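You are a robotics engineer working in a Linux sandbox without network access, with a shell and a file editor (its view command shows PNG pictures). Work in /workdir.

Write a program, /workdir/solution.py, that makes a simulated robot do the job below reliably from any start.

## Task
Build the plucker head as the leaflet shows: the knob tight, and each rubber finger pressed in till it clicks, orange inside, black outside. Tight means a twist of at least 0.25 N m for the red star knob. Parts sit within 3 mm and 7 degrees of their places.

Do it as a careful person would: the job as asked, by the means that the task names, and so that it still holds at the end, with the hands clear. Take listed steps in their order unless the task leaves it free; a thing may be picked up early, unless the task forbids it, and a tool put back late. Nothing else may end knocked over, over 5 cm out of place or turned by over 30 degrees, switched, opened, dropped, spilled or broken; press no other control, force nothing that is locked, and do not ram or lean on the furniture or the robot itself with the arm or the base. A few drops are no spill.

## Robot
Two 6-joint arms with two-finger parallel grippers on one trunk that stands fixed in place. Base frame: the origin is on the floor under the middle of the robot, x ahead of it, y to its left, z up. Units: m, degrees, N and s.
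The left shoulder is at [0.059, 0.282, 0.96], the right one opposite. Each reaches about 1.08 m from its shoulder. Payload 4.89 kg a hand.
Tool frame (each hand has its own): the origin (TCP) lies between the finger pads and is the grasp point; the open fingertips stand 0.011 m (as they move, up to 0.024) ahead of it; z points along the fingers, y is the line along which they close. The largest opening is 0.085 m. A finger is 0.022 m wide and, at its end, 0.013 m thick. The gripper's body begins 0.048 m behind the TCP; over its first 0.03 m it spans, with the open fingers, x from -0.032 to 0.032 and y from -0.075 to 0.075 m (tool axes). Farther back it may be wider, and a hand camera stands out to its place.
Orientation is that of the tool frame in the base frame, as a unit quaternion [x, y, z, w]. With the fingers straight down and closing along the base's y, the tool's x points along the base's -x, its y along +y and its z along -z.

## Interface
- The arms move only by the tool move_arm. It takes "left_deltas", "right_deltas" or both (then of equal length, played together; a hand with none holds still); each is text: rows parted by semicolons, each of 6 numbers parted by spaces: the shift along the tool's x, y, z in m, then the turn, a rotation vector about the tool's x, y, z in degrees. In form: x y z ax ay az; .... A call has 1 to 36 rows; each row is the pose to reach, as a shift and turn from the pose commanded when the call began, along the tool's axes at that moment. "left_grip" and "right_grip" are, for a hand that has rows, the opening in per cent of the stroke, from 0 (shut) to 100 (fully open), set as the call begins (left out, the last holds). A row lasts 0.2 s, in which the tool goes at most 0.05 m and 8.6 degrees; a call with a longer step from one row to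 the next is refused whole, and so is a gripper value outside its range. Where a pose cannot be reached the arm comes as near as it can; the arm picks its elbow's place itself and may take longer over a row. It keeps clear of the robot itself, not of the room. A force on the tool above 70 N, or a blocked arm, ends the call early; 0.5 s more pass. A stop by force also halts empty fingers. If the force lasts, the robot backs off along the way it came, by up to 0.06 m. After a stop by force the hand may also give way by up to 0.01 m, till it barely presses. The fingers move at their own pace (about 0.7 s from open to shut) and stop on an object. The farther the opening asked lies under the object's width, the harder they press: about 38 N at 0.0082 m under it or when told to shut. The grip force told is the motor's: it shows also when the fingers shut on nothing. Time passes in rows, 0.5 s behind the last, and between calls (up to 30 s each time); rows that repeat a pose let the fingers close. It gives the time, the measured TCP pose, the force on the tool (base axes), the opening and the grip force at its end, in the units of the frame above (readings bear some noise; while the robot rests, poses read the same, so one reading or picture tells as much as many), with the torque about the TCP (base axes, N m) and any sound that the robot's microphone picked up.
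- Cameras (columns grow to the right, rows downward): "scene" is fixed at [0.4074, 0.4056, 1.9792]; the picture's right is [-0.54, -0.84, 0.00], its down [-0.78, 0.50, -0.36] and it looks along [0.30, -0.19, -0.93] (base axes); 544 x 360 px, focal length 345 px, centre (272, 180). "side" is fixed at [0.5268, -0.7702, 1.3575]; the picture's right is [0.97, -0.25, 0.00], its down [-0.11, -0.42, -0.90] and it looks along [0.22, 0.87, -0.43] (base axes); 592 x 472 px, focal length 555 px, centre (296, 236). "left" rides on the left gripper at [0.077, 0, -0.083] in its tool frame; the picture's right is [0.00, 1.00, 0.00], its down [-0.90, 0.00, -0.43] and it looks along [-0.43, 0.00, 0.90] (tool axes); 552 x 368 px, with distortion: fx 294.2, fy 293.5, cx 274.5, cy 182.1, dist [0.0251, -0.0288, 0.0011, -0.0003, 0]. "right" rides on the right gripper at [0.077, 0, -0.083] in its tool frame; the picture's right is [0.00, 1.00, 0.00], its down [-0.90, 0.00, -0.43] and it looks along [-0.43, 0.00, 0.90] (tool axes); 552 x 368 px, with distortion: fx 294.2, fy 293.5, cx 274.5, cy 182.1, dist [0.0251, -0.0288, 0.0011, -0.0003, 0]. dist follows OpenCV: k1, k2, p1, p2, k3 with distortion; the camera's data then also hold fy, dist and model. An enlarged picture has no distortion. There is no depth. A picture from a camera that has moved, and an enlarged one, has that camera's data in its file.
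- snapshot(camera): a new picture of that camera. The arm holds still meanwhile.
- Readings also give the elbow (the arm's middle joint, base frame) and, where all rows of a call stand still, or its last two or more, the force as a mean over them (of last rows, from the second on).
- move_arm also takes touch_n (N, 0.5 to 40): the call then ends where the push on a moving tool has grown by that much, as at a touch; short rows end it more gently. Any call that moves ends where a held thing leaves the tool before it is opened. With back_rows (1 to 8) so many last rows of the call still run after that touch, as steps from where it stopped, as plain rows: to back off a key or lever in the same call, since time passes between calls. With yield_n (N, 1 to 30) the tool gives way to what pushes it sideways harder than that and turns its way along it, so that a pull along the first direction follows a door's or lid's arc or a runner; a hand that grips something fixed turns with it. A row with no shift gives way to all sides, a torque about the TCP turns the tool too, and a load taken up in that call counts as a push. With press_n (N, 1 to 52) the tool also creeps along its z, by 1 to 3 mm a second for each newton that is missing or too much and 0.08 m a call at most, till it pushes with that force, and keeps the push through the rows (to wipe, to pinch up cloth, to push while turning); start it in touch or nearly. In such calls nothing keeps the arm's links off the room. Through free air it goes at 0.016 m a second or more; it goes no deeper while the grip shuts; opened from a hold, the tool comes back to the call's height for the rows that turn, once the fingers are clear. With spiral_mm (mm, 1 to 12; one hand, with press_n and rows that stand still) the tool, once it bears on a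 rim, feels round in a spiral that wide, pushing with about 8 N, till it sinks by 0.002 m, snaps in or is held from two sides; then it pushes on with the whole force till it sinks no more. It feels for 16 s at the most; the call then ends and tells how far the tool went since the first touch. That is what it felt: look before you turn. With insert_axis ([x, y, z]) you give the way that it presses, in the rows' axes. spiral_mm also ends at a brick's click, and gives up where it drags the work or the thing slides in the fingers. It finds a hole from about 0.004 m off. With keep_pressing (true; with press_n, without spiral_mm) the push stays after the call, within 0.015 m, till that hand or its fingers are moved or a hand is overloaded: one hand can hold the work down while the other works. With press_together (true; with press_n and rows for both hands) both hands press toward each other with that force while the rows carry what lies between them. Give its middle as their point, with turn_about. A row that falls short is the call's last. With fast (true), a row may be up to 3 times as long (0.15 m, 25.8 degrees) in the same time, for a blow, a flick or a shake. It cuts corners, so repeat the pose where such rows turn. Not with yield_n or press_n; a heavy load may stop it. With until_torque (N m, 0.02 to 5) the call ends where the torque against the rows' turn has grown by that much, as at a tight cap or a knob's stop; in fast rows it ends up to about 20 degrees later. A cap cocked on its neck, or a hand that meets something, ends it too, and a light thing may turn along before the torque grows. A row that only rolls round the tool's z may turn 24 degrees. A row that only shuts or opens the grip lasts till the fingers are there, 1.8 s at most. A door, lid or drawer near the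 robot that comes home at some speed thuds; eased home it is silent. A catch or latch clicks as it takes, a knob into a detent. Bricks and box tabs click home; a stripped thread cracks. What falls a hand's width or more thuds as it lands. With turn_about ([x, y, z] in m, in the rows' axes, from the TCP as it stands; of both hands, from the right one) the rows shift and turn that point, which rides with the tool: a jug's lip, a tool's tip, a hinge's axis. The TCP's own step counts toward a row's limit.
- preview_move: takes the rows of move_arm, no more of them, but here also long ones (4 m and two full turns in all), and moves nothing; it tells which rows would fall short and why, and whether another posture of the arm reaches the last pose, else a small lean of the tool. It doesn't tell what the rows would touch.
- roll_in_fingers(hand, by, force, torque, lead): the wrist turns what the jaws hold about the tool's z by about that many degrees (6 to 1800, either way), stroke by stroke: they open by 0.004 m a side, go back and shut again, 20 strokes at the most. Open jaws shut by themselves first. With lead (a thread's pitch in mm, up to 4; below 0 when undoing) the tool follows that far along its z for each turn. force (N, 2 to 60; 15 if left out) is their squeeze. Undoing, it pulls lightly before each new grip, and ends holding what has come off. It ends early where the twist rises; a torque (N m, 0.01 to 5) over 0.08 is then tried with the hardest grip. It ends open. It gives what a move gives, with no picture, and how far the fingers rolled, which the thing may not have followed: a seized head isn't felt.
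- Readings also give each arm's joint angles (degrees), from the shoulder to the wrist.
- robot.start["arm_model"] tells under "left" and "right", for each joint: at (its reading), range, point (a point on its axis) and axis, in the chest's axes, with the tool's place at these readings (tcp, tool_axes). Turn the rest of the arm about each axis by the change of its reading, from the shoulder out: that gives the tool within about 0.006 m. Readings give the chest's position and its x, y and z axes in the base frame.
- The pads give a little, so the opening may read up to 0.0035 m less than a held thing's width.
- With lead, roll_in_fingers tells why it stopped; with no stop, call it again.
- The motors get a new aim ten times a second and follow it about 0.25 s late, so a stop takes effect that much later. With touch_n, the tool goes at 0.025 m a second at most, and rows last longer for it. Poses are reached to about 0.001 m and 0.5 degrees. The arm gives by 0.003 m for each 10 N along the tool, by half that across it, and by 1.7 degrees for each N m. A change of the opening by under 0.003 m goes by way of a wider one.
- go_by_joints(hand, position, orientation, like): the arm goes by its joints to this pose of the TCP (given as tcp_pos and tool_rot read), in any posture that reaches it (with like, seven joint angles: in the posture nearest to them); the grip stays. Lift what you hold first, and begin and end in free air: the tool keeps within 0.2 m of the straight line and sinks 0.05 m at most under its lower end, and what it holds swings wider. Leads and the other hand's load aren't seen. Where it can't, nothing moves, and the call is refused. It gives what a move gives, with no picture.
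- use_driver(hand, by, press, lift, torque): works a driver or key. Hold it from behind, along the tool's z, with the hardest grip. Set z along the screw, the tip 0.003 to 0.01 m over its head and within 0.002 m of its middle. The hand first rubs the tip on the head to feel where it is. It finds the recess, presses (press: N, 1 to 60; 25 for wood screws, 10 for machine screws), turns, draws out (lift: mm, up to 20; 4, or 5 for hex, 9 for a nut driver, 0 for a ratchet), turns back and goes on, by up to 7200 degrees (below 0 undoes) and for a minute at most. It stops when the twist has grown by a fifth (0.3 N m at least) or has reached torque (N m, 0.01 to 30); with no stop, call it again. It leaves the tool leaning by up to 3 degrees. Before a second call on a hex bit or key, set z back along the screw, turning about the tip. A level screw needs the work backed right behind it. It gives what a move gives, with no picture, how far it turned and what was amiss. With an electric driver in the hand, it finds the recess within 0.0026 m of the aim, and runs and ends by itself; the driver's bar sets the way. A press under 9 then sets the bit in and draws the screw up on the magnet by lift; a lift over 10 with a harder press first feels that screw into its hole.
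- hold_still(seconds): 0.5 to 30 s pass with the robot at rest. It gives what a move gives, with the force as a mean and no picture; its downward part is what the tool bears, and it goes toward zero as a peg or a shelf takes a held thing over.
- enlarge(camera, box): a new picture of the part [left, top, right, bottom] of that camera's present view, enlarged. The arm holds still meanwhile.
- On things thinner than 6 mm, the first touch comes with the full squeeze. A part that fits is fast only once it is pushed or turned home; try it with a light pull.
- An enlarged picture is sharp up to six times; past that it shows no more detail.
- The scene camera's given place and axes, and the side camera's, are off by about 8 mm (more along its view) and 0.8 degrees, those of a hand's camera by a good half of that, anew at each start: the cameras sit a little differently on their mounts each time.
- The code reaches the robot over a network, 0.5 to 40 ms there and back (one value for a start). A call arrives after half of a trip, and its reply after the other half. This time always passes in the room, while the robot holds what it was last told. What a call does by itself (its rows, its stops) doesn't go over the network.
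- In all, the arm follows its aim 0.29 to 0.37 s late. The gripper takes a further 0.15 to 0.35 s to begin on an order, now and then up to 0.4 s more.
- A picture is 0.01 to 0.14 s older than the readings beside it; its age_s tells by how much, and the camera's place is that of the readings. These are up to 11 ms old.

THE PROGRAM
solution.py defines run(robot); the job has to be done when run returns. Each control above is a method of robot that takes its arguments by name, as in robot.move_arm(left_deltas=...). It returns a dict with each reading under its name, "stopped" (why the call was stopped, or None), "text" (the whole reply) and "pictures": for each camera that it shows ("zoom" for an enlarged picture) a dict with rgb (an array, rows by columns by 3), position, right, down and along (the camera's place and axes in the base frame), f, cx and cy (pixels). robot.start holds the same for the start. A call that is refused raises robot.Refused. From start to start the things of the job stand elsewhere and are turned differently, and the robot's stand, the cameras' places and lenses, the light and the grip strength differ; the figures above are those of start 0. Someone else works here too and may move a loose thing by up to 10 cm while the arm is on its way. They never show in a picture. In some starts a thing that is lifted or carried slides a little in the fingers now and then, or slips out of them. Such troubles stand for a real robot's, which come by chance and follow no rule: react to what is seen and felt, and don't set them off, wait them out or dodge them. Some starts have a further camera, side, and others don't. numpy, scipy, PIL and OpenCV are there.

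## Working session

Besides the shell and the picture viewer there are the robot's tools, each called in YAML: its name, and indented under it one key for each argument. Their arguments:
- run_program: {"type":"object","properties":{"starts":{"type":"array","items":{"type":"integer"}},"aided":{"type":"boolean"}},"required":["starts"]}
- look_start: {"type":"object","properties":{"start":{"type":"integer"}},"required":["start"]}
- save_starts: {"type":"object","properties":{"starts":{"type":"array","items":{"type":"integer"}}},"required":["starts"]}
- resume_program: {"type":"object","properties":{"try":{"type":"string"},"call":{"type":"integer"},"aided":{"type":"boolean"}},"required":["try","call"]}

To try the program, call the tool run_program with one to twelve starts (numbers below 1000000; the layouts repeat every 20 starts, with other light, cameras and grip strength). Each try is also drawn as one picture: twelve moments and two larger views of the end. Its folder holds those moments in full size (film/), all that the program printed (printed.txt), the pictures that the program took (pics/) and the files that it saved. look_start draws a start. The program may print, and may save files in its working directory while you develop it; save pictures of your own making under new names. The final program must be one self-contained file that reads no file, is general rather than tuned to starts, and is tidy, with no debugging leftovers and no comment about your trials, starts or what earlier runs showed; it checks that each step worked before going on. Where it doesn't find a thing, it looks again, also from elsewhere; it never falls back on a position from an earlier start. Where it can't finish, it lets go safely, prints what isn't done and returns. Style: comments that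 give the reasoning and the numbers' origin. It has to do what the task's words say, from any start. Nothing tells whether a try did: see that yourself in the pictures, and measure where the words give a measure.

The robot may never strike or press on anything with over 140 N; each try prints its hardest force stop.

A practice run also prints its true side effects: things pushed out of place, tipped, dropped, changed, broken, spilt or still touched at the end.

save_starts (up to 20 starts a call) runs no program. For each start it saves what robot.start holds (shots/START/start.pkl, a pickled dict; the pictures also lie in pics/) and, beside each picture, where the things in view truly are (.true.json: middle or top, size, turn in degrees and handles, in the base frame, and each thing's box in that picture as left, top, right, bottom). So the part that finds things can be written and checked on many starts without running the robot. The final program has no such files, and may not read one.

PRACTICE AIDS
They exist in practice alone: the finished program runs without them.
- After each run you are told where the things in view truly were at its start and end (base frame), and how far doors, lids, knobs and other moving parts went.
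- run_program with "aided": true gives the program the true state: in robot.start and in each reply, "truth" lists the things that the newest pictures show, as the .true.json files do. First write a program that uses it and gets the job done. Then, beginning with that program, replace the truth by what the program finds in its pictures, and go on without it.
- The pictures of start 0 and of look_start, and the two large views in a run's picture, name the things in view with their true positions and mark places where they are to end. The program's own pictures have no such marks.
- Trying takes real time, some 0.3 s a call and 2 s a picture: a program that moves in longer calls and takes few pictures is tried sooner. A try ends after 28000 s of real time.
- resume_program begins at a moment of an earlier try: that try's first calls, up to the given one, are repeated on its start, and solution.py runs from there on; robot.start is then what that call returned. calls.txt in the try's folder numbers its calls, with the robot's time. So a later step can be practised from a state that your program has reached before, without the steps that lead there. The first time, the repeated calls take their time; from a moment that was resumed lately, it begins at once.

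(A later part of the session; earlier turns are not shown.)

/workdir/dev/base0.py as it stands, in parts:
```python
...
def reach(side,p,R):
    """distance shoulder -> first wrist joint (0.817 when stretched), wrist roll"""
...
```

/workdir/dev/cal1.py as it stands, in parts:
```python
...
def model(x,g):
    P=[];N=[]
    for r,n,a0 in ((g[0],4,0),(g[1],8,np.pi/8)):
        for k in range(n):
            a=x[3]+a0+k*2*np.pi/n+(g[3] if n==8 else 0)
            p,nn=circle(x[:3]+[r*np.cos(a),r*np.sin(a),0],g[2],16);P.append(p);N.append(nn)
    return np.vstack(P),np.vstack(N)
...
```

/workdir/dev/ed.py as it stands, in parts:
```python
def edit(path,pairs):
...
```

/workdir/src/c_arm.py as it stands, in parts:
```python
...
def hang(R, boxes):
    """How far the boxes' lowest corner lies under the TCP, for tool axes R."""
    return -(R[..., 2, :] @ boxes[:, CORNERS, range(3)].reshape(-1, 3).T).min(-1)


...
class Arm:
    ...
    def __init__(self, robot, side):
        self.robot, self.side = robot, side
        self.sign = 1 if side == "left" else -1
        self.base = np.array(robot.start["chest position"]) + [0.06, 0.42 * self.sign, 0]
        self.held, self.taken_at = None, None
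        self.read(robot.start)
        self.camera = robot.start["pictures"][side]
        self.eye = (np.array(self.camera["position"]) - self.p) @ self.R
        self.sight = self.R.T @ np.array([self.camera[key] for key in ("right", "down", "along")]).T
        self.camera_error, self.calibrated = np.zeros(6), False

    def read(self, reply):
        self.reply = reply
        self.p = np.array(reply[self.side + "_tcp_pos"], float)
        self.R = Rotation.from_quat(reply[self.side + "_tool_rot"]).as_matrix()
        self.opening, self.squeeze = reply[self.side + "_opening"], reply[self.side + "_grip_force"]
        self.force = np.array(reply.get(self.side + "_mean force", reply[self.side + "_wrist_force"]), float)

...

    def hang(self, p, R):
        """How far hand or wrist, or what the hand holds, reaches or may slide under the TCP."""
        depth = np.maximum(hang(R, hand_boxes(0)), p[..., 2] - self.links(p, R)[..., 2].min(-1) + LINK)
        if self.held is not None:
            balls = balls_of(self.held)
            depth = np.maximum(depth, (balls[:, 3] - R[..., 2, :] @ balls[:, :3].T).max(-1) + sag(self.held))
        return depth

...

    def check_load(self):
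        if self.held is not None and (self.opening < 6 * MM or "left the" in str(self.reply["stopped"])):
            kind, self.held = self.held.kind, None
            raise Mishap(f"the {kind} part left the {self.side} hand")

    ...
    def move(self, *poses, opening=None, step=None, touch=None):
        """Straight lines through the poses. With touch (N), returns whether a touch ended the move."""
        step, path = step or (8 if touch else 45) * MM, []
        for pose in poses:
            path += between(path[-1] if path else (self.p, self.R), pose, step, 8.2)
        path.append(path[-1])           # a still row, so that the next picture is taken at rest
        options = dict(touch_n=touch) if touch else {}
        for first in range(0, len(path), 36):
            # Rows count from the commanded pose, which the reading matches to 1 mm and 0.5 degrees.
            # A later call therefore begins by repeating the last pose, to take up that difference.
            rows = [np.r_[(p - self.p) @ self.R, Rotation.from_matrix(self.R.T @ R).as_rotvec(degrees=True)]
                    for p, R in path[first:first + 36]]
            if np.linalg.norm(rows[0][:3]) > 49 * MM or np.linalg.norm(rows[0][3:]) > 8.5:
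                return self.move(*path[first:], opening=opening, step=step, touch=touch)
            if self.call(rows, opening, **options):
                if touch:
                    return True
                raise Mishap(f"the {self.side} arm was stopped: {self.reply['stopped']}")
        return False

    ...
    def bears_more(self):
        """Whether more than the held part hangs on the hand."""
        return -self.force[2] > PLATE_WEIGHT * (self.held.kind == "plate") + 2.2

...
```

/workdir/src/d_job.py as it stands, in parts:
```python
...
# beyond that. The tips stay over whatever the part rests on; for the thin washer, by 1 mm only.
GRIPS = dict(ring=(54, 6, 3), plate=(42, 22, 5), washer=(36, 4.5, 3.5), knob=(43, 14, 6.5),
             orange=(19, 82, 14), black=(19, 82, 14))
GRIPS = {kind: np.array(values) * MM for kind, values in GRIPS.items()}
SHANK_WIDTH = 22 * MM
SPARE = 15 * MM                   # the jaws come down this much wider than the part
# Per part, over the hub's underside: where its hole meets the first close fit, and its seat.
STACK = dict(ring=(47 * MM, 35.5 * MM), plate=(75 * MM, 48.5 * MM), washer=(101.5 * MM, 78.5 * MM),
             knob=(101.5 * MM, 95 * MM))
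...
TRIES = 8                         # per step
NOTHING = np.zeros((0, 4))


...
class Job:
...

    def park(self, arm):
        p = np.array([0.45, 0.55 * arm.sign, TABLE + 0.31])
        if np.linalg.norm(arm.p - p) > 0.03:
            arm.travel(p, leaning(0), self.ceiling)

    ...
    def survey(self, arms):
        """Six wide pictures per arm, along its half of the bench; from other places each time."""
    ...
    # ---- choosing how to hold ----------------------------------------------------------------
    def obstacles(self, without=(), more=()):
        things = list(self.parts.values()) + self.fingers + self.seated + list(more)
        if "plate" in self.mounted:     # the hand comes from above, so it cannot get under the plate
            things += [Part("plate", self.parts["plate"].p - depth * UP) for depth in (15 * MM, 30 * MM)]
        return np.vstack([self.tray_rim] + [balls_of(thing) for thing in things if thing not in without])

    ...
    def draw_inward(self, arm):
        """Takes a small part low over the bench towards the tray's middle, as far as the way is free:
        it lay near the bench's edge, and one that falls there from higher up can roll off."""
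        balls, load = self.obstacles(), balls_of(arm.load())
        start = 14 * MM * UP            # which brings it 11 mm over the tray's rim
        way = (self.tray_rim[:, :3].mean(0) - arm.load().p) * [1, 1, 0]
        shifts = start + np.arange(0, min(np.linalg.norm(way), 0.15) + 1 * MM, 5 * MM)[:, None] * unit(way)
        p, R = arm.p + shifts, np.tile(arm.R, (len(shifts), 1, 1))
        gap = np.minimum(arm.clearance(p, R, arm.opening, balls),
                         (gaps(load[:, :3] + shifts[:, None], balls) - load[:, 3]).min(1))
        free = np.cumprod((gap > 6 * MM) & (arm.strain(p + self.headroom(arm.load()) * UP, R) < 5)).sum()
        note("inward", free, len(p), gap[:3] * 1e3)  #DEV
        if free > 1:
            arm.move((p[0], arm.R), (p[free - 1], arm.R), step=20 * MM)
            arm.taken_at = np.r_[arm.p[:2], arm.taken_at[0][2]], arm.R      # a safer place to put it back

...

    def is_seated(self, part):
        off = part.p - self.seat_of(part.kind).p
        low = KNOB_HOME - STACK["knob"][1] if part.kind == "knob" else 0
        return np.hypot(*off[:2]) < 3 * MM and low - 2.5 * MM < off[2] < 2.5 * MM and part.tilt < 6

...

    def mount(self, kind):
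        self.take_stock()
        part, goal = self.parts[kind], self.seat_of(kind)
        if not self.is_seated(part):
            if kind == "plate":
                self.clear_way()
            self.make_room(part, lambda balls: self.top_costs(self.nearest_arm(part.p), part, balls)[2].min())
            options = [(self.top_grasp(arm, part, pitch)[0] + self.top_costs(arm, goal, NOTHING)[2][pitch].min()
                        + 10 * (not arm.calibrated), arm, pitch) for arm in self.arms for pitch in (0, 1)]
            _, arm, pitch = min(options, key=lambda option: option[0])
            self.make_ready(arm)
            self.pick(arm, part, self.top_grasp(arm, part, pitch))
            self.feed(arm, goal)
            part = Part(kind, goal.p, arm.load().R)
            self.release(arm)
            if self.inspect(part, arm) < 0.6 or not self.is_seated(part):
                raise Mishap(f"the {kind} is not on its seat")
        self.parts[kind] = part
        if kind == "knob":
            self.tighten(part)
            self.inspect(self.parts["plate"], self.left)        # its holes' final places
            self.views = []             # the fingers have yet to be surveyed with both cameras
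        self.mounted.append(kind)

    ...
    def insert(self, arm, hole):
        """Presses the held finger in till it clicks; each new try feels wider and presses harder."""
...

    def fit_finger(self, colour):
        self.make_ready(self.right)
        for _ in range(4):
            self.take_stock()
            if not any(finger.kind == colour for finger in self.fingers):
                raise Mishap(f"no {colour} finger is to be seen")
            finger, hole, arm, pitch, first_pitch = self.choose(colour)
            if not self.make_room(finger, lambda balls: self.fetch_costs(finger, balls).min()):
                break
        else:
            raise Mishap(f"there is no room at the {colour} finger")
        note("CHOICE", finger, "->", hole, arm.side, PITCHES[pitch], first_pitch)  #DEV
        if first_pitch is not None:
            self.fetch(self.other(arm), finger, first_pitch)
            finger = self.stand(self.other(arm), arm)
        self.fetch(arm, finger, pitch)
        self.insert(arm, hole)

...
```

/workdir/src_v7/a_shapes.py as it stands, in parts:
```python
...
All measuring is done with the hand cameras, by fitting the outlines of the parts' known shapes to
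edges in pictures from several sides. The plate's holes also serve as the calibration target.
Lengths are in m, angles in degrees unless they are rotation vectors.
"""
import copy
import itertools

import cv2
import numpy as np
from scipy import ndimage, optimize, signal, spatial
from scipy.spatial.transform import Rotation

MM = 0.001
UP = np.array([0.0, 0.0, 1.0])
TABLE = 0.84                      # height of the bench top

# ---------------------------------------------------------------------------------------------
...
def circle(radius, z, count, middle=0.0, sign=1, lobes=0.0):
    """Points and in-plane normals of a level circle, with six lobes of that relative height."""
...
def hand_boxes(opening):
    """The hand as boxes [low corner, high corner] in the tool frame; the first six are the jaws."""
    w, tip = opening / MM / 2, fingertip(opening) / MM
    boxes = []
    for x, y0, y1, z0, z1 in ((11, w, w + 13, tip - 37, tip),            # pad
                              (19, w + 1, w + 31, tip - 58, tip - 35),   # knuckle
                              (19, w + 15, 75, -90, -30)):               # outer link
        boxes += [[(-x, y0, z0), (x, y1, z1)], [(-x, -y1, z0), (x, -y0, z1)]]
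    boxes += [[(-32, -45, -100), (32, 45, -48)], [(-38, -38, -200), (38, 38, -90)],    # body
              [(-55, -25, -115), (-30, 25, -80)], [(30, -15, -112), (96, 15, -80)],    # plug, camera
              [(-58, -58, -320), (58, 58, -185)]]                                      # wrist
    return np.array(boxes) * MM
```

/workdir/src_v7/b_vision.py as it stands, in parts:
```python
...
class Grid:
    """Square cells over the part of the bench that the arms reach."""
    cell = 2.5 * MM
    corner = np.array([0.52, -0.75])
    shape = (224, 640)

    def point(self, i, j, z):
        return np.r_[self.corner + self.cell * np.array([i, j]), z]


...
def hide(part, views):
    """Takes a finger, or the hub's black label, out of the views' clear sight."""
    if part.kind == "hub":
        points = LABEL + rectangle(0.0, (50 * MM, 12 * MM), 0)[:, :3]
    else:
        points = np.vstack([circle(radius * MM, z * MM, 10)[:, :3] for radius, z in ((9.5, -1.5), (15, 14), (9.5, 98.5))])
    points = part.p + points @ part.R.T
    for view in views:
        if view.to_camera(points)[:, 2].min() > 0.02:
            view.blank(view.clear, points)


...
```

```bash
cd /workdir && cp -r src src_v8 && cat > /tmp/e1.py <<'EOF'
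import sys,re
sys.path.insert(0,'dev'); from ed import edit
edit('src/a_shapes.py',[
('''edges in pictures from several sides. The plate's holes also serve as the calibration target.
Lengths are in m, angles in degrees unless they are rotation vectors.
''','''edges in pictures from several sides. The plate's holes also serve as the calibration target.
A fit is judged by the share of the outline that lies on edges: a real part in plain sight has 0.7
or more, a shadow or a drawing on the leaflet less than 0.6.

Grasps are chosen by cost: 0 is an easy pose with room all round, each strain or near miss adds
its square, and what is out of reach is infinite. Every step is checked by sight, force or sound;
one that fails raises Mishap, and is begun again after a new survey.

Lengths are in m, angles in degrees unless they are rotation vectors. A pose is a position p and
a matrix R whose columns are its axes.
'''),
('# height of the bench top\n','# height of the bench top, by triangulation in pictures\n'),
('''    """The hand as boxes [low corner, high corner] in the tool frame; the first six are the jaws."""
''','''    """The hand as boxes [low corner, high corner] in the tool frame; the first six are the jaws.
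    The sizes are those of the robot's description, and of the hands as the cameras show them."""
'''),
])
edit('src/b_vision.py',[
('''    else:
        points = np.vstack([circle(radius * MM, z * MM, 10)[:, :3] for radius, z in ((9.5, -1.5), (15, 14), (9.5, 98.5))])
''','''    else:                               # foot, collar and tip, with 1.5 mm to spare
        points = np.vstack([circle(r * MM, z * MM, 10)[:, :3] for r, z in ((9.5, -1.5), (15, 14), (9.5, 98.5))])
'''),
('''    """Square cells over the part of the bench that the arms reach."""''','''    """Square cells over the part of the bench that the arms reach: 0.56 by 1.6 m."""'''),
])
edit('src/c_arm.py',[
('''        self.base = np.array(robot.start["chest position"]) + [0.06, 0.42 * self.sign, 0]
''','''        # The point on the arm's first axis at shoulder height, from the arm model.
        self.base = np.array(robot.start["chest position"]) + [0.06, 0.42 * self.sign, 0]
'''),
('    def hang(self, p, R):','    def depth(self, p, R):'),
('''        """Straight lines through the poses. With touch (N), returns whether a touch ended the move."""
''','''        """Straight lines through the poses, in rows just under move_arm's limits of 50 mm and 8.6
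        degrees. With touch (N), returns whether a touch ended the move."""
'''),
('''        """Whether more than the held part hangs on the hand."""
''','''        """Whether more than the held part hangs on the hand; the margin is four times the readings' noise."""
'''),
('''    def check_load(self):
''','''    def check_load(self):
        """No part is thinner than 8 mm, so jaws that are nearer together than that have lost it."""
'''),
])
edit('src/d_job.py',[
('''GRIPS = dict(ring=(54, 6, 3), plate=(42, 22, 5), washer=(36, 4.5, 3.5), knob=(43, 14, 6.5),
             orange=(19, 82, 14), black=(19, 82, 14))
GRIPS = {kind: np.array(values) * MM for kind, values in GRIPS.items()}
SHANK_WIDTH = 22 * MM
''','''GRIPS = {kind: np.array(millimetres) * MM for kind, millimetres in dict(
    ring=(54, 6, 3), plate=(42, 22, 5), washer=(36, 4.5, 3.5), knob=(43, 14, 6.5),
    orange=(19, 82, 14), black=(19, 82, 14)).items()}
SHANK_WIDTH = 22 * MM             # of a finger between its collar and its ribs
'''),
('''# Per part, over the hub's underside: where its hole meets the first close fit, and its seat.
''','''# Per part, over the hub's underside: where its hole meets the first close fit, and its seat. These
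# are the heights of the hub's steps and of the parts below.
'''),
('''NOTHING = np.zeros((0, 4))
''','''NOTHING = np.zeros((0, 4))        # no balls to keep clear of
'''),
('''    def park(self, arm):
''','''    def park(self, arm):
        """Takes the hand to its own side in front of the bench, out of the other's way and sight."""
'''),
('''    def obstacles(self, without=(), more=()):
''','''    def obstacles(self, without=(), more=()):
        """All known things as balls, less and plus those parts."""
'''),
('''    def mount(self, kind):
''','''    def mount(self, kind):
        """Puts the part on the hub, with the arm that is best placed, and sees that it is seated."""
'''),
('''    def is_seated(self, part):
''','''    def is_seated(self, part):
        """Whether it is within the job's 3 mm and 7 degrees; the knob may be anywhere on its thread."""
'''),
('''    def fit_finger(self, colour):
''','''    def fit_finger(self, colour):
        """Fetches and inserts one finger of that colour, after setting aside any that hem it in."""
'''),
('''        start = 14 * MM * UP            # which brings it 11 mm over the tray's rim
''','''        raised = 14 * MM * UP           # which brings it 11 mm over the tray's rim
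'''),
('shifts = start + np.arange','shifts = raised + np.arange'),
])
for f in ('src/c_arm.py','src/d_job.py'):
    s=open(f).read(); s2=re.sub(r'\b(self|giver|helper|arm|taker)\.hang\(',r'\1.depth(',s); open(f,'w').write(s2)
EOF
python3 /tmp/e1.py && grep -n "\.hang(\|depth" src/*.py | cut -c1-150; python3 build.py final && awk 'length>120{print FILENAME": "FNR": "length}' solution.py; python3 dev/lint.py
```

```text
src/c_arm.py:161:    def depth(self, p, R):
src/c_arm.py:163:        depth = np.maximum(hang(R, hand_boxes(0)), p[..., 2] - self.links(p, R)[..., 2].min(-1) + LINK)
src/c_arm.py:166:            depth = np.maximum(depth, (balls[:, 3] - R[..., 2, :] @ balls[:, :3].T).max(-1) + sag(self.held))
src/c_arm.py:167:        return depth
src/c_arm.py:220:        height = ceiling + self.depth(self.p, self.R)
src/c_arm.py:247:            return pose[0] + UP * max(0, ceiling + self.depth(*pose) - pose[0][2]), pose[1]
src/c_arm.py:283:                    & (p[:, 2] - self.depth(p, R) > ceiling)
src/d_job.py:270:            things += [Part("plate", self.parts["plate"].p - depth * UP) for depth in (15 * MM, 30 * MM)]
src/d_job.py:425:        above = np.r_[p[:2], self.ceiling + helper.depth(p, R)]
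src/d_job.py:661:            giving[(R[:, 0, 2] < 0) | (p[:, 2] - giver.depth(p, R) < self.ceiling)] = np.inf
1675 lines
unused def run
no doc __init__ 12
no doc __init__ 10
no doc __init__ 9
```

run_program:
  starts: [320,321,322,323,324,325,326,327,328,329,330,331]

```text
start 320: the program ran to its end; ended at 1033 s after 475 calls; force stops 0; side effects: none; picture: runs/049_start320/film.png
truly, at the start (base frame, m): plucker hub middle [0.814, 0.19, 0.891], turned 112.0 degrees; blue seal ring middle [0.727, 0.67, 0.846], turned -47.0 degrees; white finger plate middle [0.882, 0.475, 0.859], turned -70.0 degrees; brass washer middle [0.722, 0.556, 0.848], turned 77.0 degrees; red star knob middle [0.737, 0.393, 0.854], turned -90.0 degrees; black rubber finger middle [0.795, -0.284, 0.888], turned 65.0 degrees; black rubber finger middle [0.676, -0.164, 0.888], turned 71.0 degrees; black rubber finger middle [0.75, -0.21, 0.894], turned -90.0 degrees; black rubber finger middle [0.8, 0.037, 0.888], turned -143.0 degrees; black rubber finger middle [0.849, -0.345, 0.888], turned -151.0 degrees; black rubber finger middle [0.874, -0.03, 0.894], turned -90.0 degrees; black rubber finger middle [0.699, 0.05, 0.888], turned 68.0 degrees; black rubber finger middle [0.675, -0.048, 0.888], turned 144.0 degrees; orange rubber finger middle [0.876, 0.052, 0.888], turned -21.0 degrees; orange rubber finger middle [0.812, -0.03, 0.894], turned -90.0 degrees; orange rubber finger middle [0.751, -0.151, 0.894], turned -74.0 degrees
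truly, at the end (base frame, m): plucker hub middle [0.814, 0.19, 0.891], turned 112.0 degrees; blue seal ring middle [0.813, 0.19, 0.882], turned -83.0 degrees; white finger plate middle [0.814, 0.19, 0.903], turned -68.0 degrees; brass washer middle [0.813, 0.19, 0.923], turned 69.0 degrees; red star knob middle [0.814, 0.19, 0.938], turned -134.0 degrees; black rubber finger middle [0.759, 0.135, 0.939], turned 109.0 degrees; black rubber finger middle [0.891, 0.19, 0.939], turned 78.0 degrees; black rubber finger middle [0.868, 0.135, 0.939], turned -68.0 degrees; black rubber finger middle [0.868, 0.244, 0.939], turned -75.0 degrees; black rubber finger middle [0.814, 0.113, 0.939], turned -123.0 degrees; black rubber finger middle [0.737, 0.19, 0.939], turned -75.0 degrees; black rubber finger middle [0.759, 0.244, 0.939], turned 83.0 degrees; black rubber finger middle [0.814, 0.267, 0.939], turned -156.0 degrees; orange rubber finger middle [0.831, 0.147, 0.939], turned -14.0 degrees; orange rubber finger middle [0.796, 0.232, 0.939], turned -68.0 degrees; orange rubber finger middle [0.856, 0.207, 0.939], turned -52.0 degrees
the black finger slides in the jaws
The plucker head is built.

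start 321: the program ran to its end; ended at 1186 s after 521 calls; force stops 0; side effects: none; picture: runs/049_start321/film.png
truly, at the start (base frame, m): plucker hub middle [0.73, 0.073, 0.891], turned -93.0 degrees; blue seal ring middle [0.687, 0.46, 0.85], turned -90.0 degrees; white finger plate middle [0.832, 0.375, 0.859], turned -70.0 degrees; brass washer middle [0.628, 0.368, 0.844], turned -127.0 degrees; red star knob middle [0.653, 0.226, 0.853], turned -38.0 degrees; black rubber finger middle [0.858, -0.017, 0.888], turned 137.0 degrees; black rubber finger middle [0.637, -0.243, 0.888], turned -113.0 degrees; black rubber finger middle [0.642, -0.347, 0.888], turned -161.0 degrees; black rubber finger middle [0.785, -0.369, 0.888], turned -24.0 degrees; black rubber finger middle [0.762, -0.31, 0.894], turned -90.0 degrees; black rubber finger middle [0.632, -0.079, 0.888], turned 79.0 degrees; black rubber finger middle [0.824, -0.19, 0.894], turned -90.0 degrees; black rubber finger middle [0.709, -0.076, 0.888], turned 6.0 degrees; orange rubber finger middle [0.835, -0.386, 0.888], turned -86.0 degrees; orange rubber finger middle [0.772, -0.075, 0.888], turned -137.0 degrees; orange rubber finger middle [0.762, -0.25, 0.894], turned -90.0 degrees
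truly, at the end (base frame, m): plucker hub middle [0.73, 0.073, 0.891], turned -93.0 degrees; blue seal ring middle [0.73, 0.074, 0.882], turned -143.0 degrees; white finger plate middle [0.73, 0.073, 0.903], turned -93.0 degrees; brass washer middle [0.731, 0.073, 0.923], turned -147.0 degrees; red star knob middle [0.73, 0.073, 0.938], turned -70.0 degrees; black rubber finger middle [0.858, -0.017, 0.888], turned 137.0 degrees; black rubber finger middle [0.637, -0.243, 0.888], turned -113.0 degrees; black rubber finger middle [0.642, -0.347, 0.888], turned -161.0 degrees; black rubber finger middle [0.785, -0.369, 0.888], turned -24.0 degrees; black rubber finger middle [0.762, -0.31, 0.894], turned -90.0 degrees; black rubber finger middle [0.632, -0.079, 0.888], turned 79.0 degrees; black rubber finger middle [0.824, -0.19, 0.894], turned -90.0 degrees; black rubber finger middle [0.709, -0.076, 0.889], turned 6.0 degrees; orange rubber finger middle [0.732, 0.119, 0.939], turned -48.0 degrees; orange rubber finger middle [0.684, 0.075, 0.939], turned -122.0 degrees; orange rubber finger middle [0.727, 0.027, 0.939], turned -67.0 degrees
the right arm cannot reach the place of the orange part
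no orange finger is to be seen
no orange finger is to be seen
no orange finger is to be seen
no orange finger is to be seen
no orange finger is to be seen
no orange finger is to be seen
no orange finger is to be seen
no orange finger is to be seen
Giving up after 8 tries. Not done: 1 orange finger(s), 8 black finger(s)

start 322: the program ran to its end; ended at 1082 s after 473 calls; force stops 0; side effects: none; picture: runs/049_start322/film.png
truly, at the start (base frame, m): plucker hub middle [0.806, 0.169, 0.891], turned 86.0 degrees; blue seal ring middle [0.736, 0.593, 0.846], turned -84.0 degrees; white finger plate middle [0.816, 0.418, 0.859], turned -71.0 degrees; brass washer middle [0.668, 0.421, 0.848], turned -91.0 degrees; red star knob middle [0.637, 0.197, 0.85], turned 18.0 degrees; black rubber finger middle [0.639, -0.192, 0.888], turned 132.0 degrees; black rubber finger middle [0.818, -0.384, 0.888], turned -94.0 degrees; black rubber finger middle [0.674, -0.338, 0.888], turned -19.0 degrees; black rubber finger middle [0.842, 0.051, 0.888], turned -49.0 degrees; black rubber finger middle [0.744, -0.02, 0.888], turned 107.0 degrees; black rubber finger middle [0.641, -0.254, 0.888], turned -144.0 degrees; black rubber finger middle [0.739, -0.336, 0.888], turned -177.0 degrees; black rubber finger middle [0.91, -0.147, 0.855], turned 55.0 degrees; orange rubber finger middle [0.812, -0.002, 0.888], turned -70.0 degrees; orange rubber finger middle [0.638, 0.071, 0.888], turned -159.0 degrees; orange rubber finger middle [0.782, -0.315, 0.888], turned 8.0 degrees
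truly, at the end (base frame, m): plucker hub middle [0.806, 0.169, 0.891], turned 86.0 degrees; blue seal ring middle [0.806, 0.169, 0.882], turned -159.0 degrees; white finger plate middle [0.805, 0.169, 0.903], turned -94.0 degrees; brass washer middle [0.806, 0.169, 0.923], turned -107.0 degrees; red star knob middle [0.806, 0.169, 0.938], turned -14.0 degrees; black rubber finger middle [0.875, 0.136, 0.939], turned 124.0 degrees; black rubber finger middle [0.733, 0.145, 0.939], turned -57.0 degrees; black rubber finger middle [0.83, 0.097, 0.939], turned -27.0 degrees; black rubber finger middle [0.772, 0.1, 0.939], turned -87.0 degrees; black rubber finger middle [0.839, 0.239, 0.939], turned 133.0 degrees; black rubber finger middle [0.878, 0.194, 0.939], turned -63.0 degrees; black rubber finger middle [0.736, 0.203, 0.939], turned -147.0 degrees; black rubber finger middle [0.781, 0.242, 0.939], turned -123.0 degrees; orange rubber finger middle [0.851, 0.167, 0.939], turned -55.0 degrees; orange rubber finger middle [0.808, 0.215, 0.939], turned -144.0 degrees; orange rubber finger middle [0.803, 0.124, 0.939], turned 48.0 degrees
the black finger slides in the jaws
The plucker head is built.

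start 323: the program ran to its end; ended at 950 s after 406 calls; force stops 0; side effects: none; picture: runs/049_start323/film.png
truly, at the start (base frame, m): plucker hub middle [0.74, -0.028, 0.891], turned -89.0 degrees; blue seal ring middle [0.819, 0.473, 0.846], turned -164.0 degrees; white finger plate middle [0.832, 0.275, 0.859], turned -70.0 degrees; brass washer middle [0.688, 0.094, 0.844], turned 25.0 degrees; red star knob middle [0.671, 0.231, 0.854], turned 174.0 degrees; black rubber finger middle [0.649, -0.145, 0.888], turned -61.0 degrees; black rubber finger middle [0.7, -0.35, 0.894], turned -90.0 degrees; black rubber finger middle [0.636, -0.499, 0.888], turned 92.0 degrees; black rubber finger middle [0.839, -0.519, 0.888], turned 9.0 degrees; black rubber finger middle [0.623, -0.318, 0.888], turned -107.0 degrees; black rubber finger middle [0.628, -0.234, 0.888], turned -102.0 degrees; black rubber finger middle [0.809, -0.166, 0.888], turned 174.0 degrees; black rubber finger middle [0.824, -0.35, 0.894], turned -90.0 degrees; orange rubber finger middle [0.859, -0.139, 0.888], turned 73.0 degrees; orange rubber finger middle [0.76, -0.145, 0.888], turned -55.0 degrees; orange rubber finger middle [0.685, -0.53, 0.888], turned -29.0 degrees
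truly, at the end (base frame, m): plucker hub middle [0.74, -0.028, 0.891], turned -89.0 degrees; blue seal ring middle [0.74, -0.027, 0.882], turned 158.0 degrees; white finger plate middle [0.739, -0.028, 0.903], turned -90.0 degrees; brass washer middle [0.741, -0.028, 0.923], turned 54.0 degrees; red star knob middle [0.74, -0.028, 0.938], turned 105.0 degrees; black rubber finger middle [0.668, 0.001, 0.939], turned -91.0 degrees; black rubber finger middle [0.668, -0.058, 0.939], turned -68.0 degrees; black rubber finger middle [0.768, 0.043, 0.939], turned 145.0 degrees; black rubber finger middle [0.81, 0.002, 0.939], turned 75.0 degrees; black rubber finger middle [0.769, -0.099, 0.939], turned -100.0 degrees; black rubber finger middle [0.811, -0.057, 0.939], turned -109.0 degrees; black rubber finger middle [0.709, 0.043, 0.939], turned 159.0 degrees; black rubber finger middle [0.71, -0.099, 0.939], turned -68.0 degrees; orange rubber finger middle [0.785, -0.028, 0.939], turned 96.0 degrees; orange rubber finger middle [0.739, 0.018, 0.939], turned -84.0 degrees; orange rubber finger middle [0.693, -0.028, 0.939], turned 14.0 degrees
The plucker head is built.

start 324: the program ran to its end; ended at 1023 s after 455 calls; force stops 0; side effects: none; picture: runs/049_start324/film.png
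truly, at the start (base frame, m): plucker hub middle [0.757, 0.173, 0.891], turned 97.0 degrees; blue seal ring middle [0.687, 0.56, 0.85], turned -90.0 degrees; white finger plate middle [0.832, 0.475, 0.859], turned -70.0 degrees; brass washer middle [0.629, 0.399, 0.844], turned 13.0 degrees; red star knob middle [0.668, 0.482, 0.855], turned 5.0 degrees; black rubber finger middle [0.7, -0.03, 0.894], turned -90.0 degrees; black rubber finger middle [0.748, -0.288, 0.888], turned -42.0 degrees; black rubber finger middle [0.824, 0.051, 0.888], turned 103.0 degrees; black rubber finger middle [0.905, -0.065, 0.87], turned -87.0 degrees; black rubber finger middle [0.655, -0.296, 0.888], turned 43.0 degrees; black rubber finger middle [0.629, -0.104, 0.888], turned -93.0 degrees; black rubber finger middle [0.762, -0.03, 0.894], turned -124.0 degrees; black rubber finger middle [0.629, -0.156, 0.888], turned -174.0 degrees; orange rubber finger middle [0.633, 0.061, 0.888], turned 42.0 degrees; orange rubber finger middle [0.701, -0.21, 0.894], turned -125.0 degrees; orange rubber finger middle [0.827, -0.329, 0.888], turned 3.0 degrees
truly, at the end (base frame, m): plucker hub middle [0.757, 0.173, 0.891], turned 97.0 degrees; blue seal ring middle [0.758, 0.173, 0.882], turned -172.0 degrees; white finger plate middle [0.757, 0.172, 0.903], turned -83.0 degrees; brass washer middle [0.757, 0.173, 0.923], turned -9.0 degrees; red star knob middle [0.757, 0.173, 0.938], turned -101.0 degrees; black rubber finger middle [0.719, 0.239, 0.939], turned -67.0 degrees; black rubber finger middle [0.691, 0.134, 0.939], turned -12.0 degrees; black rubber finger middle [0.683, 0.193, 0.939], turned 58.0 degrees; black rubber finger middle [0.824, 0.21, 0.939], turned -26.0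 degrees; black rubber finger middle [0.737, 0.098, 0.939], turned 73.0 degrees; black rubber finger middle [0.778, 0.247, 0.939], turned -56.0 degrees; black rubber finger middle [0.832, 0.152, 0.939], turned -125.0 degrees; black rubber finger middle [0.796, 0.105, 0.939], turned -144.0 degrees; orange rubber finger middle [0.803, 0.178, 0.939], turned 56.0 degrees; orange rubber finger middle [0.712, 0.167, 0.939], turned -95.0 degrees; orange rubber finger middle [0.763, 0.127, 0.939], turned 32.0 degrees
the knob part is not where it was seen
The plucker head is built.

start 325: the program ran to its end; ended at 986 s after 427 calls; force stops 0; side effects: none; picture: runs/049_start325/film.png
truly, at the start (base frame, m): plucker hub middle [0.779, 0.113, 0.891], turned -174.0 degrees; blue seal ring middle [0.7, 0.63, 0.846], turned 146.0 degrees; white finger plate middle [0.882, 0.425, 0.859], turned -70.0 degrees; brass washer middle [0.681, 0.274, 0.844], turned 169.0 degrees; red star knob middle [0.907, 0.219, 0.85], turned -85.0 degrees; black rubber finger middle [0.676, -0.245, 0.888], turned 139.0 degrees; black rubber finger middle [0.96, -0.158, 0.855], turned 88.0 degrees; black rubber finger middle [0.674, -0.162, 0.888], turned -123.0 degrees; black rubber finger middle [0.812, -0.14, 0.894], turned -90.0 degrees; black rubber finger middle [0.795, -0.358, 0.888], turned 92.0 degrees; black rubber finger middle [0.826, 0.248, 0.888], turned -107.0 degrees; black rubber finger middle [0.905, 0.017, 0.888], turned -8.0 degrees; black rubber finger middle [0.809, -0.011, 0.888], turned 15.0 degrees; orange rubber finger middle [0.738, -0.382, 0.888], turned -99.0 degrees; orange rubber finger middle [0.904, 0.139, 0.888], turned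 95.0 degrees; orange rubber finger middle [0.712, -0.332, 0.888], turned 119.0 degrees
truly, at the end (base frame, m): plucker hub middle [0.779, 0.113, 0.891], turned -174.0 degrees; blue seal ring middle [0.779, 0.113, 0.882], turned 101.0 degrees; white finger plate middle [0.78, 0.112, 0.903], turned -84.0 degrees; brass washer middle [0.78, 0.112, 0.923], turned 139.0 degrees; red star knob middle [0.779, 0.113, 0.938], turned -173.0 degrees; black rubber finger middle [0.847, 0.149, 0.939], turned -130.0 degrees; black rubber finger middle [0.801, 0.186, 0.939], turned -155.0 degrees; black rubber finger middle [0.854, 0.091, 0.939], turned -123.0 degrees; black rubber finger middle [0.817, 0.045, 0.939], turned -90.0 degrees; black rubber finger middle [0.712, 0.075, 0.939], turned 129.0 degrees; black rubber finger middle [0.743, 0.179, 0.939], turned -145.0 degrees; black rubber finger middle [0.706, 0.133, 0.939], turned -46.0 degrees; black rubber finger middle [0.758, 0.038, 0.939], turned -16.0 degrees; orange rubber finger middle [0.734, 0.107, 0.939], turned -62.0 degrees; orange rubber finger middle [0.775, 0.158, 0.939], turned 102.0 degrees; orange rubber finger middle [0.785, 0.066, 0.939], turned 165.0 degrees
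The plucker head is built.

start 326: the program ran to its end; ended at 1038 s after 450 calls; force stops 0; side effects: none; picture: runs/049_start326/film.png
truly, at the start (base frame, m): plucker hub middle [0.731, 0.08, 0.891], turned 91.0 degrees; blue seal ring middle [0.687, 0.41, 0.85], turned -90.0 degrees; white finger plate middle [0.832, 0.325, 0.859], turned -70.0 degrees; brass washer middle [0.671, 0.51, 0.844], turned 57.0 degrees; red star knob middle [0.687, 0.243, 0.854], turned -90.0 degrees; black rubber finger middle [0.771, -0.038, 0.888], turned -142.0 degrees; black rubber finger middle [0.691, -0.098, 0.888], turned -115.0 degrees; black rubber finger middle [0.631, -0.148, 0.888], turned -93.0 degrees; black rubber finger middle [0.85, 0.024, 0.888], turned -122.0 degrees; black rubber finger middle [0.752, -0.431, 0.888], turned -8.0 degrees; black rubber finger middle [0.804, -0.169, 0.894], turned -78.0 degrees; black rubber finger middle [0.759, -0.09, 0.888], turned -28.0 degrees; black rubber finger middle [0.709, -0.439, 0.888], turned -94.0 degrees; orange rubber finger middle [0.668, -0.04, 0.888], turned 14.0 degrees; orange rubber finger middle [0.839, -0.413, 0.888], turned -81.0 degrees; orange rubber finger middle [0.848, -0.058, 0.888], turned 22.0 degrees
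truly, at the end (base frame, m): plucker hub middle [0.731, 0.08, 0.891], turned 91.0 degrees; blue seal ring middle [0.732, 0.08, 0.882], turned -66.0 degrees; white finger plate middle [0.732, 0.08, 0.903], turned -90.0 degrees; brass washer middle [0.732, 0.08, 0.923], turned 12.0 degrees; red star knob middle [0.731, 0.08, 0.938], turned -120.0 degrees; black rubber finger middle [0.761, 0.151, 0.939], turned -164.0 degrees; black rubber finger middle [0.702, 0.151, 0.939], turned -92.0 degrees; black rubber finger middle [0.803, 0.11, 0.939], turned -40.0 degrees; black rubber finger middle [0.661, 0.05, 0.939], turned -160.0 degrees; black rubber finger middle [0.703, 0.009, 0.939], turned 30.0 degrees; black rubber finger middle [0.66, 0.109, 0.939], turned -101.0 degrees; black rubber finger middle [0.803, 0.051, 0.939], turned -36.0 degrees; black rubber finger middle [0.762, 0.009, 0.939], turned -87.0 degrees; orange rubber finger middle [0.731, 0.126, 0.939], turned 29.0 degrees; orange rubber finger middle [0.732, 0.034, 0.939], turned -50.0 degrees; orange rubber finger middle [0.778, 0.08, 0.939], turned 41.0 degrees
The plucker head is built.

start 327: the program ran to its end; ended at 1076 s after 482 calls; force stops 0; side effects: none; picture: runs/049_start327/film.png
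truly, at the start (base frame, m): plucker hub middle [0.79, 0.1, 0.891], turned 166.0 degrees; blue seal ring middle [0.687, 0.46, 0.85], turned -90.0 degrees; white finger plate middle [0.832, 0.375, 0.859], turned -70.0 degrees; brass washer middle [0.638, 0.527, 0.844], turned -176.0 degrees; red star knob middle [0.687, 0.293, 0.854], turned -90.0 degrees; black rubber finger middle [0.802, -0.429, 0.888], turned 123.0 degrees; black rubber finger middle [0.905, -0.14, 0.87], turned 36.0 degrees; black rubber finger middle [0.703, -0.379, 0.888], turned 71.0 degrees; black rubber finger middle [0.842, -0.05, 0.888], turned 19.0 degrees; black rubber finger middle [0.624, -0.015, 0.888], turned -116.0 degrees; black rubber finger middle [0.623, -0.132, 0.888], turned -119.0 degrees; black rubber finger middle [0.773, -0.076, 0.888], turned 159.0 degrees; black rubber finger middle [0.625, -0.31, 0.888], turned 7.0 degrees; orange rubber finger middle [0.627, 0.101, 0.888], turned 36.0 degrees; orange rubber finger middle [0.678, -0.06, 0.888], turned 54.0 degrees; orange rubber finger middle [0.665, -0.437, 0.888], turned 89.0 degrees
truly, at the end (base frame, m): plucker hub middle [0.79, 0.1, 0.891], turned 166.0 degrees; blue seal ring middle [0.791, 0.1, 0.882], turned -142.0 degrees; white finger plate middle [0.79, 0.1, 0.903], turned -104.0 degrees; brass washer middle [0.79, 0.1, 0.923], turned 88.0 degrees; red star knob middle [0.79, 0.1, 0.938], turned -141.0 degrees; black rubber finger middle [0.714, 0.088, 0.939], turned 168.0 degrees; black rubber finger middle [0.728, 0.145, 0.939], turned -29.0 degrees; black rubber finger middle [0.744, 0.038, 0.939], turned 108.0 degrees; black rubber finger middle [0.866, 0.111, 0.939], turned 42.0 degrees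; black rubber finger middle [0.778, 0.176, 0.939], turned -105.0 degrees; black rubber finger middle [0.836, 0.162, 0.939], turned -82.0 degrees; black rubber finger middle [0.802, 0.024, 0.939], turned 152.0 degrees; black rubber finger middle [0.852, 0.054, 0.939], turned -15.0 degrees; orange rubber finger middle [0.835, 0.089, 0.939], turned 36.0 degrees; orange rubber finger middle [0.801, 0.144, 0.939], turned 76.0 degrees; orange rubber finger middle [0.779, 0.055, 0.939], turned 127.0 degrees
the washer part left the left hand
The plucker head is built.

start 328: the program ran to its end; ended at 975 s after 424 calls; force stops 0; side effects: none; picture: runs/049_start328/film.png
truly, at the start (base frame, m): plucker hub middle [0.795, 0.002, 0.891], turned 0.0 degrees; blue seal ring middle [0.687, 0.41, 0.85], turned -90.0 degrees; white finger plate middle [0.832, 0.325, 0.859], turned -70.0 degrees; brass washer middle [0.626, 0.292, 0.844], turned 61.0 degrees; red star knob middle [0.661, 0.129, 0.85], turned 170.0 degrees; black rubber finger middle [0.744, -0.115, 0.888], turned -173.0 degrees; black rubber finger middle [0.68, -0.116, 0.888], turned -132.0 degrees; black rubber finger middle [0.639, -0.254, 0.888], turned -57.0 degrees; black rubber finger middle [0.762, -0.24, 0.894], turned -90.0 degrees; black rubber finger middle [0.847, -0.425, 0.888], turned 146.0 degrees; black rubber finger middle [0.824, -0.18, 0.894], turned -90.0 degrees; black rubber finger middle [0.701, -0.18, 0.894], turned 41.0 degrees; black rubber finger middle [0.791, -0.418, 0.888], turned 114.0 degrees; orange rubber finger middle [0.641, 0.027, 0.888], turned -101.0 degrees; orange rubber finger middle [0.856, -0.112, 0.888], turned 0.0 degrees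; orange rubber finger middle [0.788, -0.478, 0.888], turned -154.0 degrees
truly, at the end (base frame, m): plucker hub middle [0.795, 0.002, 0.891], turned 0.0 degrees; blue seal ring middle [0.795, 0.001, 0.882], turned -165.0 degrees; white finger plate middle [0.794, 0.002, 0.903], turned -90.0 degrees; brass washer middle [0.795, 0.001, 0.923], turned 39.0 degrees; red star knob middle [0.795, 0.002, 0.938], turned 132.0 degrees; black rubber finger middle [0.866, 0.032, 0.939], turned -143.0 degrees; black rubber finger middle [0.765, 0.073, 0.939], turned -109.0 degrees; black rubber finger middle [0.866, -0.027, 0.939], turned -72.0 degrees; black rubber finger middle [0.723, -0.028, 0.939], turned -75.0 degrees; black rubber finger middle [0.723, 0.031, 0.939], turned 139.0 degrees; black rubber finger middle [0.824, 0.073, 0.939], turned -60.0 degrees; black rubber finger middle [0.824, -0.069, 0.939], turned 11.0 degrees; black rubber finger middle [0.765, -0.069, 0.939], turned 137.0 degrees; orange rubber finger middle [0.794, 0.048, 0.939], turned -94.0 degrees; orange rubber finger middle [0.84, 0.002, 0.939], turned 30.0 degrees; orange rubber finger middle [0.795, -0.044, 0.939], turned -116.0 degrees
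The plucker head is built.

start 329: the program ran to its end; ended at 928 s after 400 calls; force stops 0; side effects: none; picture: runs/049_start329/film.png
truly, at the start (base frame, m): plucker hub middle [0.798, 0.119, 0.891], turned 10.0 degrees; blue seal ring middle [0.687, 0.46, 0.85], turned -90.0 degrees; white finger plate middle [0.832, 0.375, 0.859], turned -70.0 degrees; brass washer middle [0.627, 0.412, 0.844], turned -2.0 degrees; red star knob middle [0.633, 0.31, 0.853], turned 10.0 degrees; black rubber finger middle [0.713, -0.01, 0.888], turned -83.0 degrees; black rubber finger middle [0.813, -0.406, 0.888], turned 78.0 degrees; black rubber finger middle [0.628, -0.082, 0.888], turned 2.0 degrees; black rubber finger middle [0.812, -0.042, 0.888], turned 20.0 degrees; black rubber finger middle [0.705, -0.439, 0.888], turned -166.0 degrees; black rubber finger middle [0.668, 0.056, 0.888], turned -15.0 degrees; black rubber finger middle [0.824, -0.19, 0.894], turned -90.0 degrees; black rubber finger middle [0.824, -0.25, 0.894], turned -90.0 degrees; orange rubber finger middle [0.737, -0.063, 0.888], turned -2.0 degrees; orange rubber finger middle [0.637, -0.337, 0.888], turned 177.0 degrees; orange rubber finger middle [0.762, -0.25, 0.894], turned -90.0 degrees
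truly, at the end (base frame, m): plucker hub middle [0.798, 0.119, 0.891], turned 10.0 degrees; blue seal ring middle [0.799, 0.119, 0.882], turned -143.0 degrees; white finger plate middle [0.798, 0.118, 0.903], turned -80.0 degrees; brass washer middle [0.799, 0.119, 0.923], turned -23.0 degrees; red star knob middle [0.798, 0.119, 0.938], turned -48.0 degrees; black rubber finger middle [0.863, 0.16, 0.939], turned -15.0 degrees; black rubber finger middle [0.723, 0.135, 0.939], turned 77.0 degrees; black rubber finger middle [0.815, 0.194, 0.939], turned 48.0 degrees; black rubber finger middle [0.873, 0.102, 0.939], turned 5.0 degrees; black rubber finger middle [0.782, 0.043, 0.939], turned -129.0 degrees; black rubber finger middle [0.84, 0.053, 0.939], turned -8.0 degrees; black rubber finger middle [0.757, 0.183, 0.939], turned -63.0 degrees; black rubber finger middle [0.733, 0.077, 0.939], turned -60.0 degrees; orange rubber finger middle [0.844, 0.126, 0.939], turned -1.0 degrees; orange rubber finger middle [0.753, 0.11, 0.939], turned -138.0 degrees; orange rubber finger middle [0.79, 0.164, 0.939], turned -52.0 degrees
The plucker head is built.

start 330: the program ran to its end; ended at 991 s after 463 calls; force stops 0; side effects: none; picture: runs/049_start330/film.png
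truly, at the start (base frame, m): plucker hub middle [0.704, -0.01, 0.891], turned -78.0 degrees; blue seal ring middle [0.776, 0.464, 0.846], turned -126.0 degrees; white finger plate middle [0.832, 0.275, 0.859], turned -70.0 degrees; brass washer middle [0.62, 0.211, 0.844], turned 152.0 degrees; red star knob middle [0.687, 0.193, 0.854], turned -90.0 degrees; black rubber finger middle [0.697, -0.231, 0.894], turned -78.0 degrees; black rubber finger middle [0.839, -0.464, 0.888], turned 39.0 degrees; black rubber finger middle [0.638, -0.397, 0.888], turned -17.0 degrees; black rubber finger middle [0.765, -0.142, 0.888], turned 64.0 degrees; black rubber finger middle [0.934, -0.336, 0.855], turned -76.0 degrees; black rubber finger middle [0.847, -0.074, 0.888], turned -56.0 degrees; black rubber finger middle [0.83, -0.264, 0.894], turned -78.0 degrees; black rubber finger middle [0.894, -0.148, 0.859], turned 115.0 degrees; orange rubber finger middle [0.624, -0.222, 0.888], turned -80.0 degrees; orange rubber finger middle [0.847, 0.061, 0.888], turned -98.0 degrees; orange rubber finger middle [0.63, -0.323, 0.888], turned 155.0 degrees
truly, at the end (base frame, m): plucker hub middle [0.704, -0.01, 0.891], turned -78.0 degrees; blue seal ring middle [0.703, -0.01, 0.882], turned 167.0 degrees; white finger plate middle [0.705, -0.01, 0.903], turned -78.0 degrees; brass washer middle [0.704, -0.01, 0.923], turned 138.0 degrees; red star knob middle [0.704, -0.01, 0.938], turned -149.0 degrees; black rubber finger middle [0.691, -0.086, 0.939], turned -70.0 degrees; black rubber finger middle [0.749, -0.073, 0.939], turned 61.0 degrees; black rubber finger middle [0.641, -0.054, 0.939], turned 20.0 degrees; black rubber finger middle [0.661, 0.053, 0.939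], turned 57.0 degrees; black rubber finger middle [0.78, -0.024, 0.939], turned -51.0 degrees; black rubber finger middle [0.768, 0.034, 0.939], turned -26.0 degrees; black rubber finger middle [0.718, 0.066, 0.939], turned -49.0 degrees; black rubber finger middle [0.629, 0.003, 0.939], turned 130.0 degrees; orange rubber finger middle [0.695, 0.035, 0.939], turned -65.0 degrees; orange rubber finger middle [0.75, 0.0, 0.939], turned -106.0 degrees; orange rubber finger middle [0.714, -0.055, 0.939], turned 178.0 degrees
The plucker head is built.

start 331: the program ran to its end; ended at 974 s after 444 calls; force stops 0; side effects: none; picture: runs/049_start331/film.png
truly, at the start (base frame, m): plucker hub middle [0.838, 0.138, 0.891], turned 82.0 degrees; blue seal ring middle [0.737, 0.51, 0.85], turned -90.0 degrees; white finger plate middle [0.882, 0.425, 0.859], turned -70.0 degrees; brass washer middle [0.897, 0.622, 0.844], turned 30.0 degrees; red star knob middle [0.682, 0.351, 0.853], turned -166.0 degrees; black rubber finger middle [0.689, 0.024, 0.888], turned 178.0 degrees; black rubber finger middle [0.68, -0.169, 0.888], turned -122.0 degrees; black rubber finger middle [0.679, -0.277, 0.888], turned 15.0 degrees; black rubber finger middle [0.96, -0.279, 0.855], turned 102.0 degrees; black rubber finger middle [0.888, -0.337, 0.888], turned -98.0 degrees; black rubber finger middle [0.689, -0.353, 0.888], turned 96.0 degrees; black rubber finger middle [0.874, -0.14, 0.894], turned -90.0 degrees; black rubber finger middle [0.915, 0.004, 0.854], turned -22.0 degrees; orange rubber finger middle [0.825, -0.395, 0.888], turned 109.0 degrees; orange rubber finger middle [0.835, -0.014, 0.888], turned -80.0 degrees; orange rubber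 finger middle [0.678, -0.082, 0.888], turned 107.0 degrees
truly, at the end (base frame, m): plucker hub middle [0.838, 0.138, 0.891], turned 82.0 degrees; blue seal ring middle [0.839, 0.138, 0.882], turned -136.0 degrees; white finger plate middle [0.838, 0.137, 0.903], turned -98.0 degrees; brass washer middle [0.839, 0.138, 0.923], turned 2.0 degrees; red star knob middle [0.838, 0.138, 0.938], turned 148.0 degrees; black rubber finger middle [0.858, 0.063, 0.939], turned 170.0 degrees; black rubber finger middle [0.877, 0.204, 0.939], turned -70.0 degrees; black rubber finger middle [0.905, 0.098, 0.939], turned -8.0 degrees; black rubber finger middle [0.818, 0.212, 0.939], turned 107.0 degrees; black rubber finger middle [0.764, 0.118, 0.939], turned -68.0 degrees; black rubber finger middle [0.799, 0.071, 0.939], turned 125.0 degrees; black rubber finger middle [0.912, 0.157, 0.939], turned -8.0 degrees; black rubber finger middle [0.771, 0.176, 0.939], turned -35.0 degrees; orange rubber finger middle [0.832, 0.092, 0.939], turned 147.0 degrees; orange rubber finger middle [0.884, 0.131, 0.939], turned -65.0 degrees; orange rubber finger middle [0.844, 0.183, 0.939], turned 129.0 degrees
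The plucker head is built.
```

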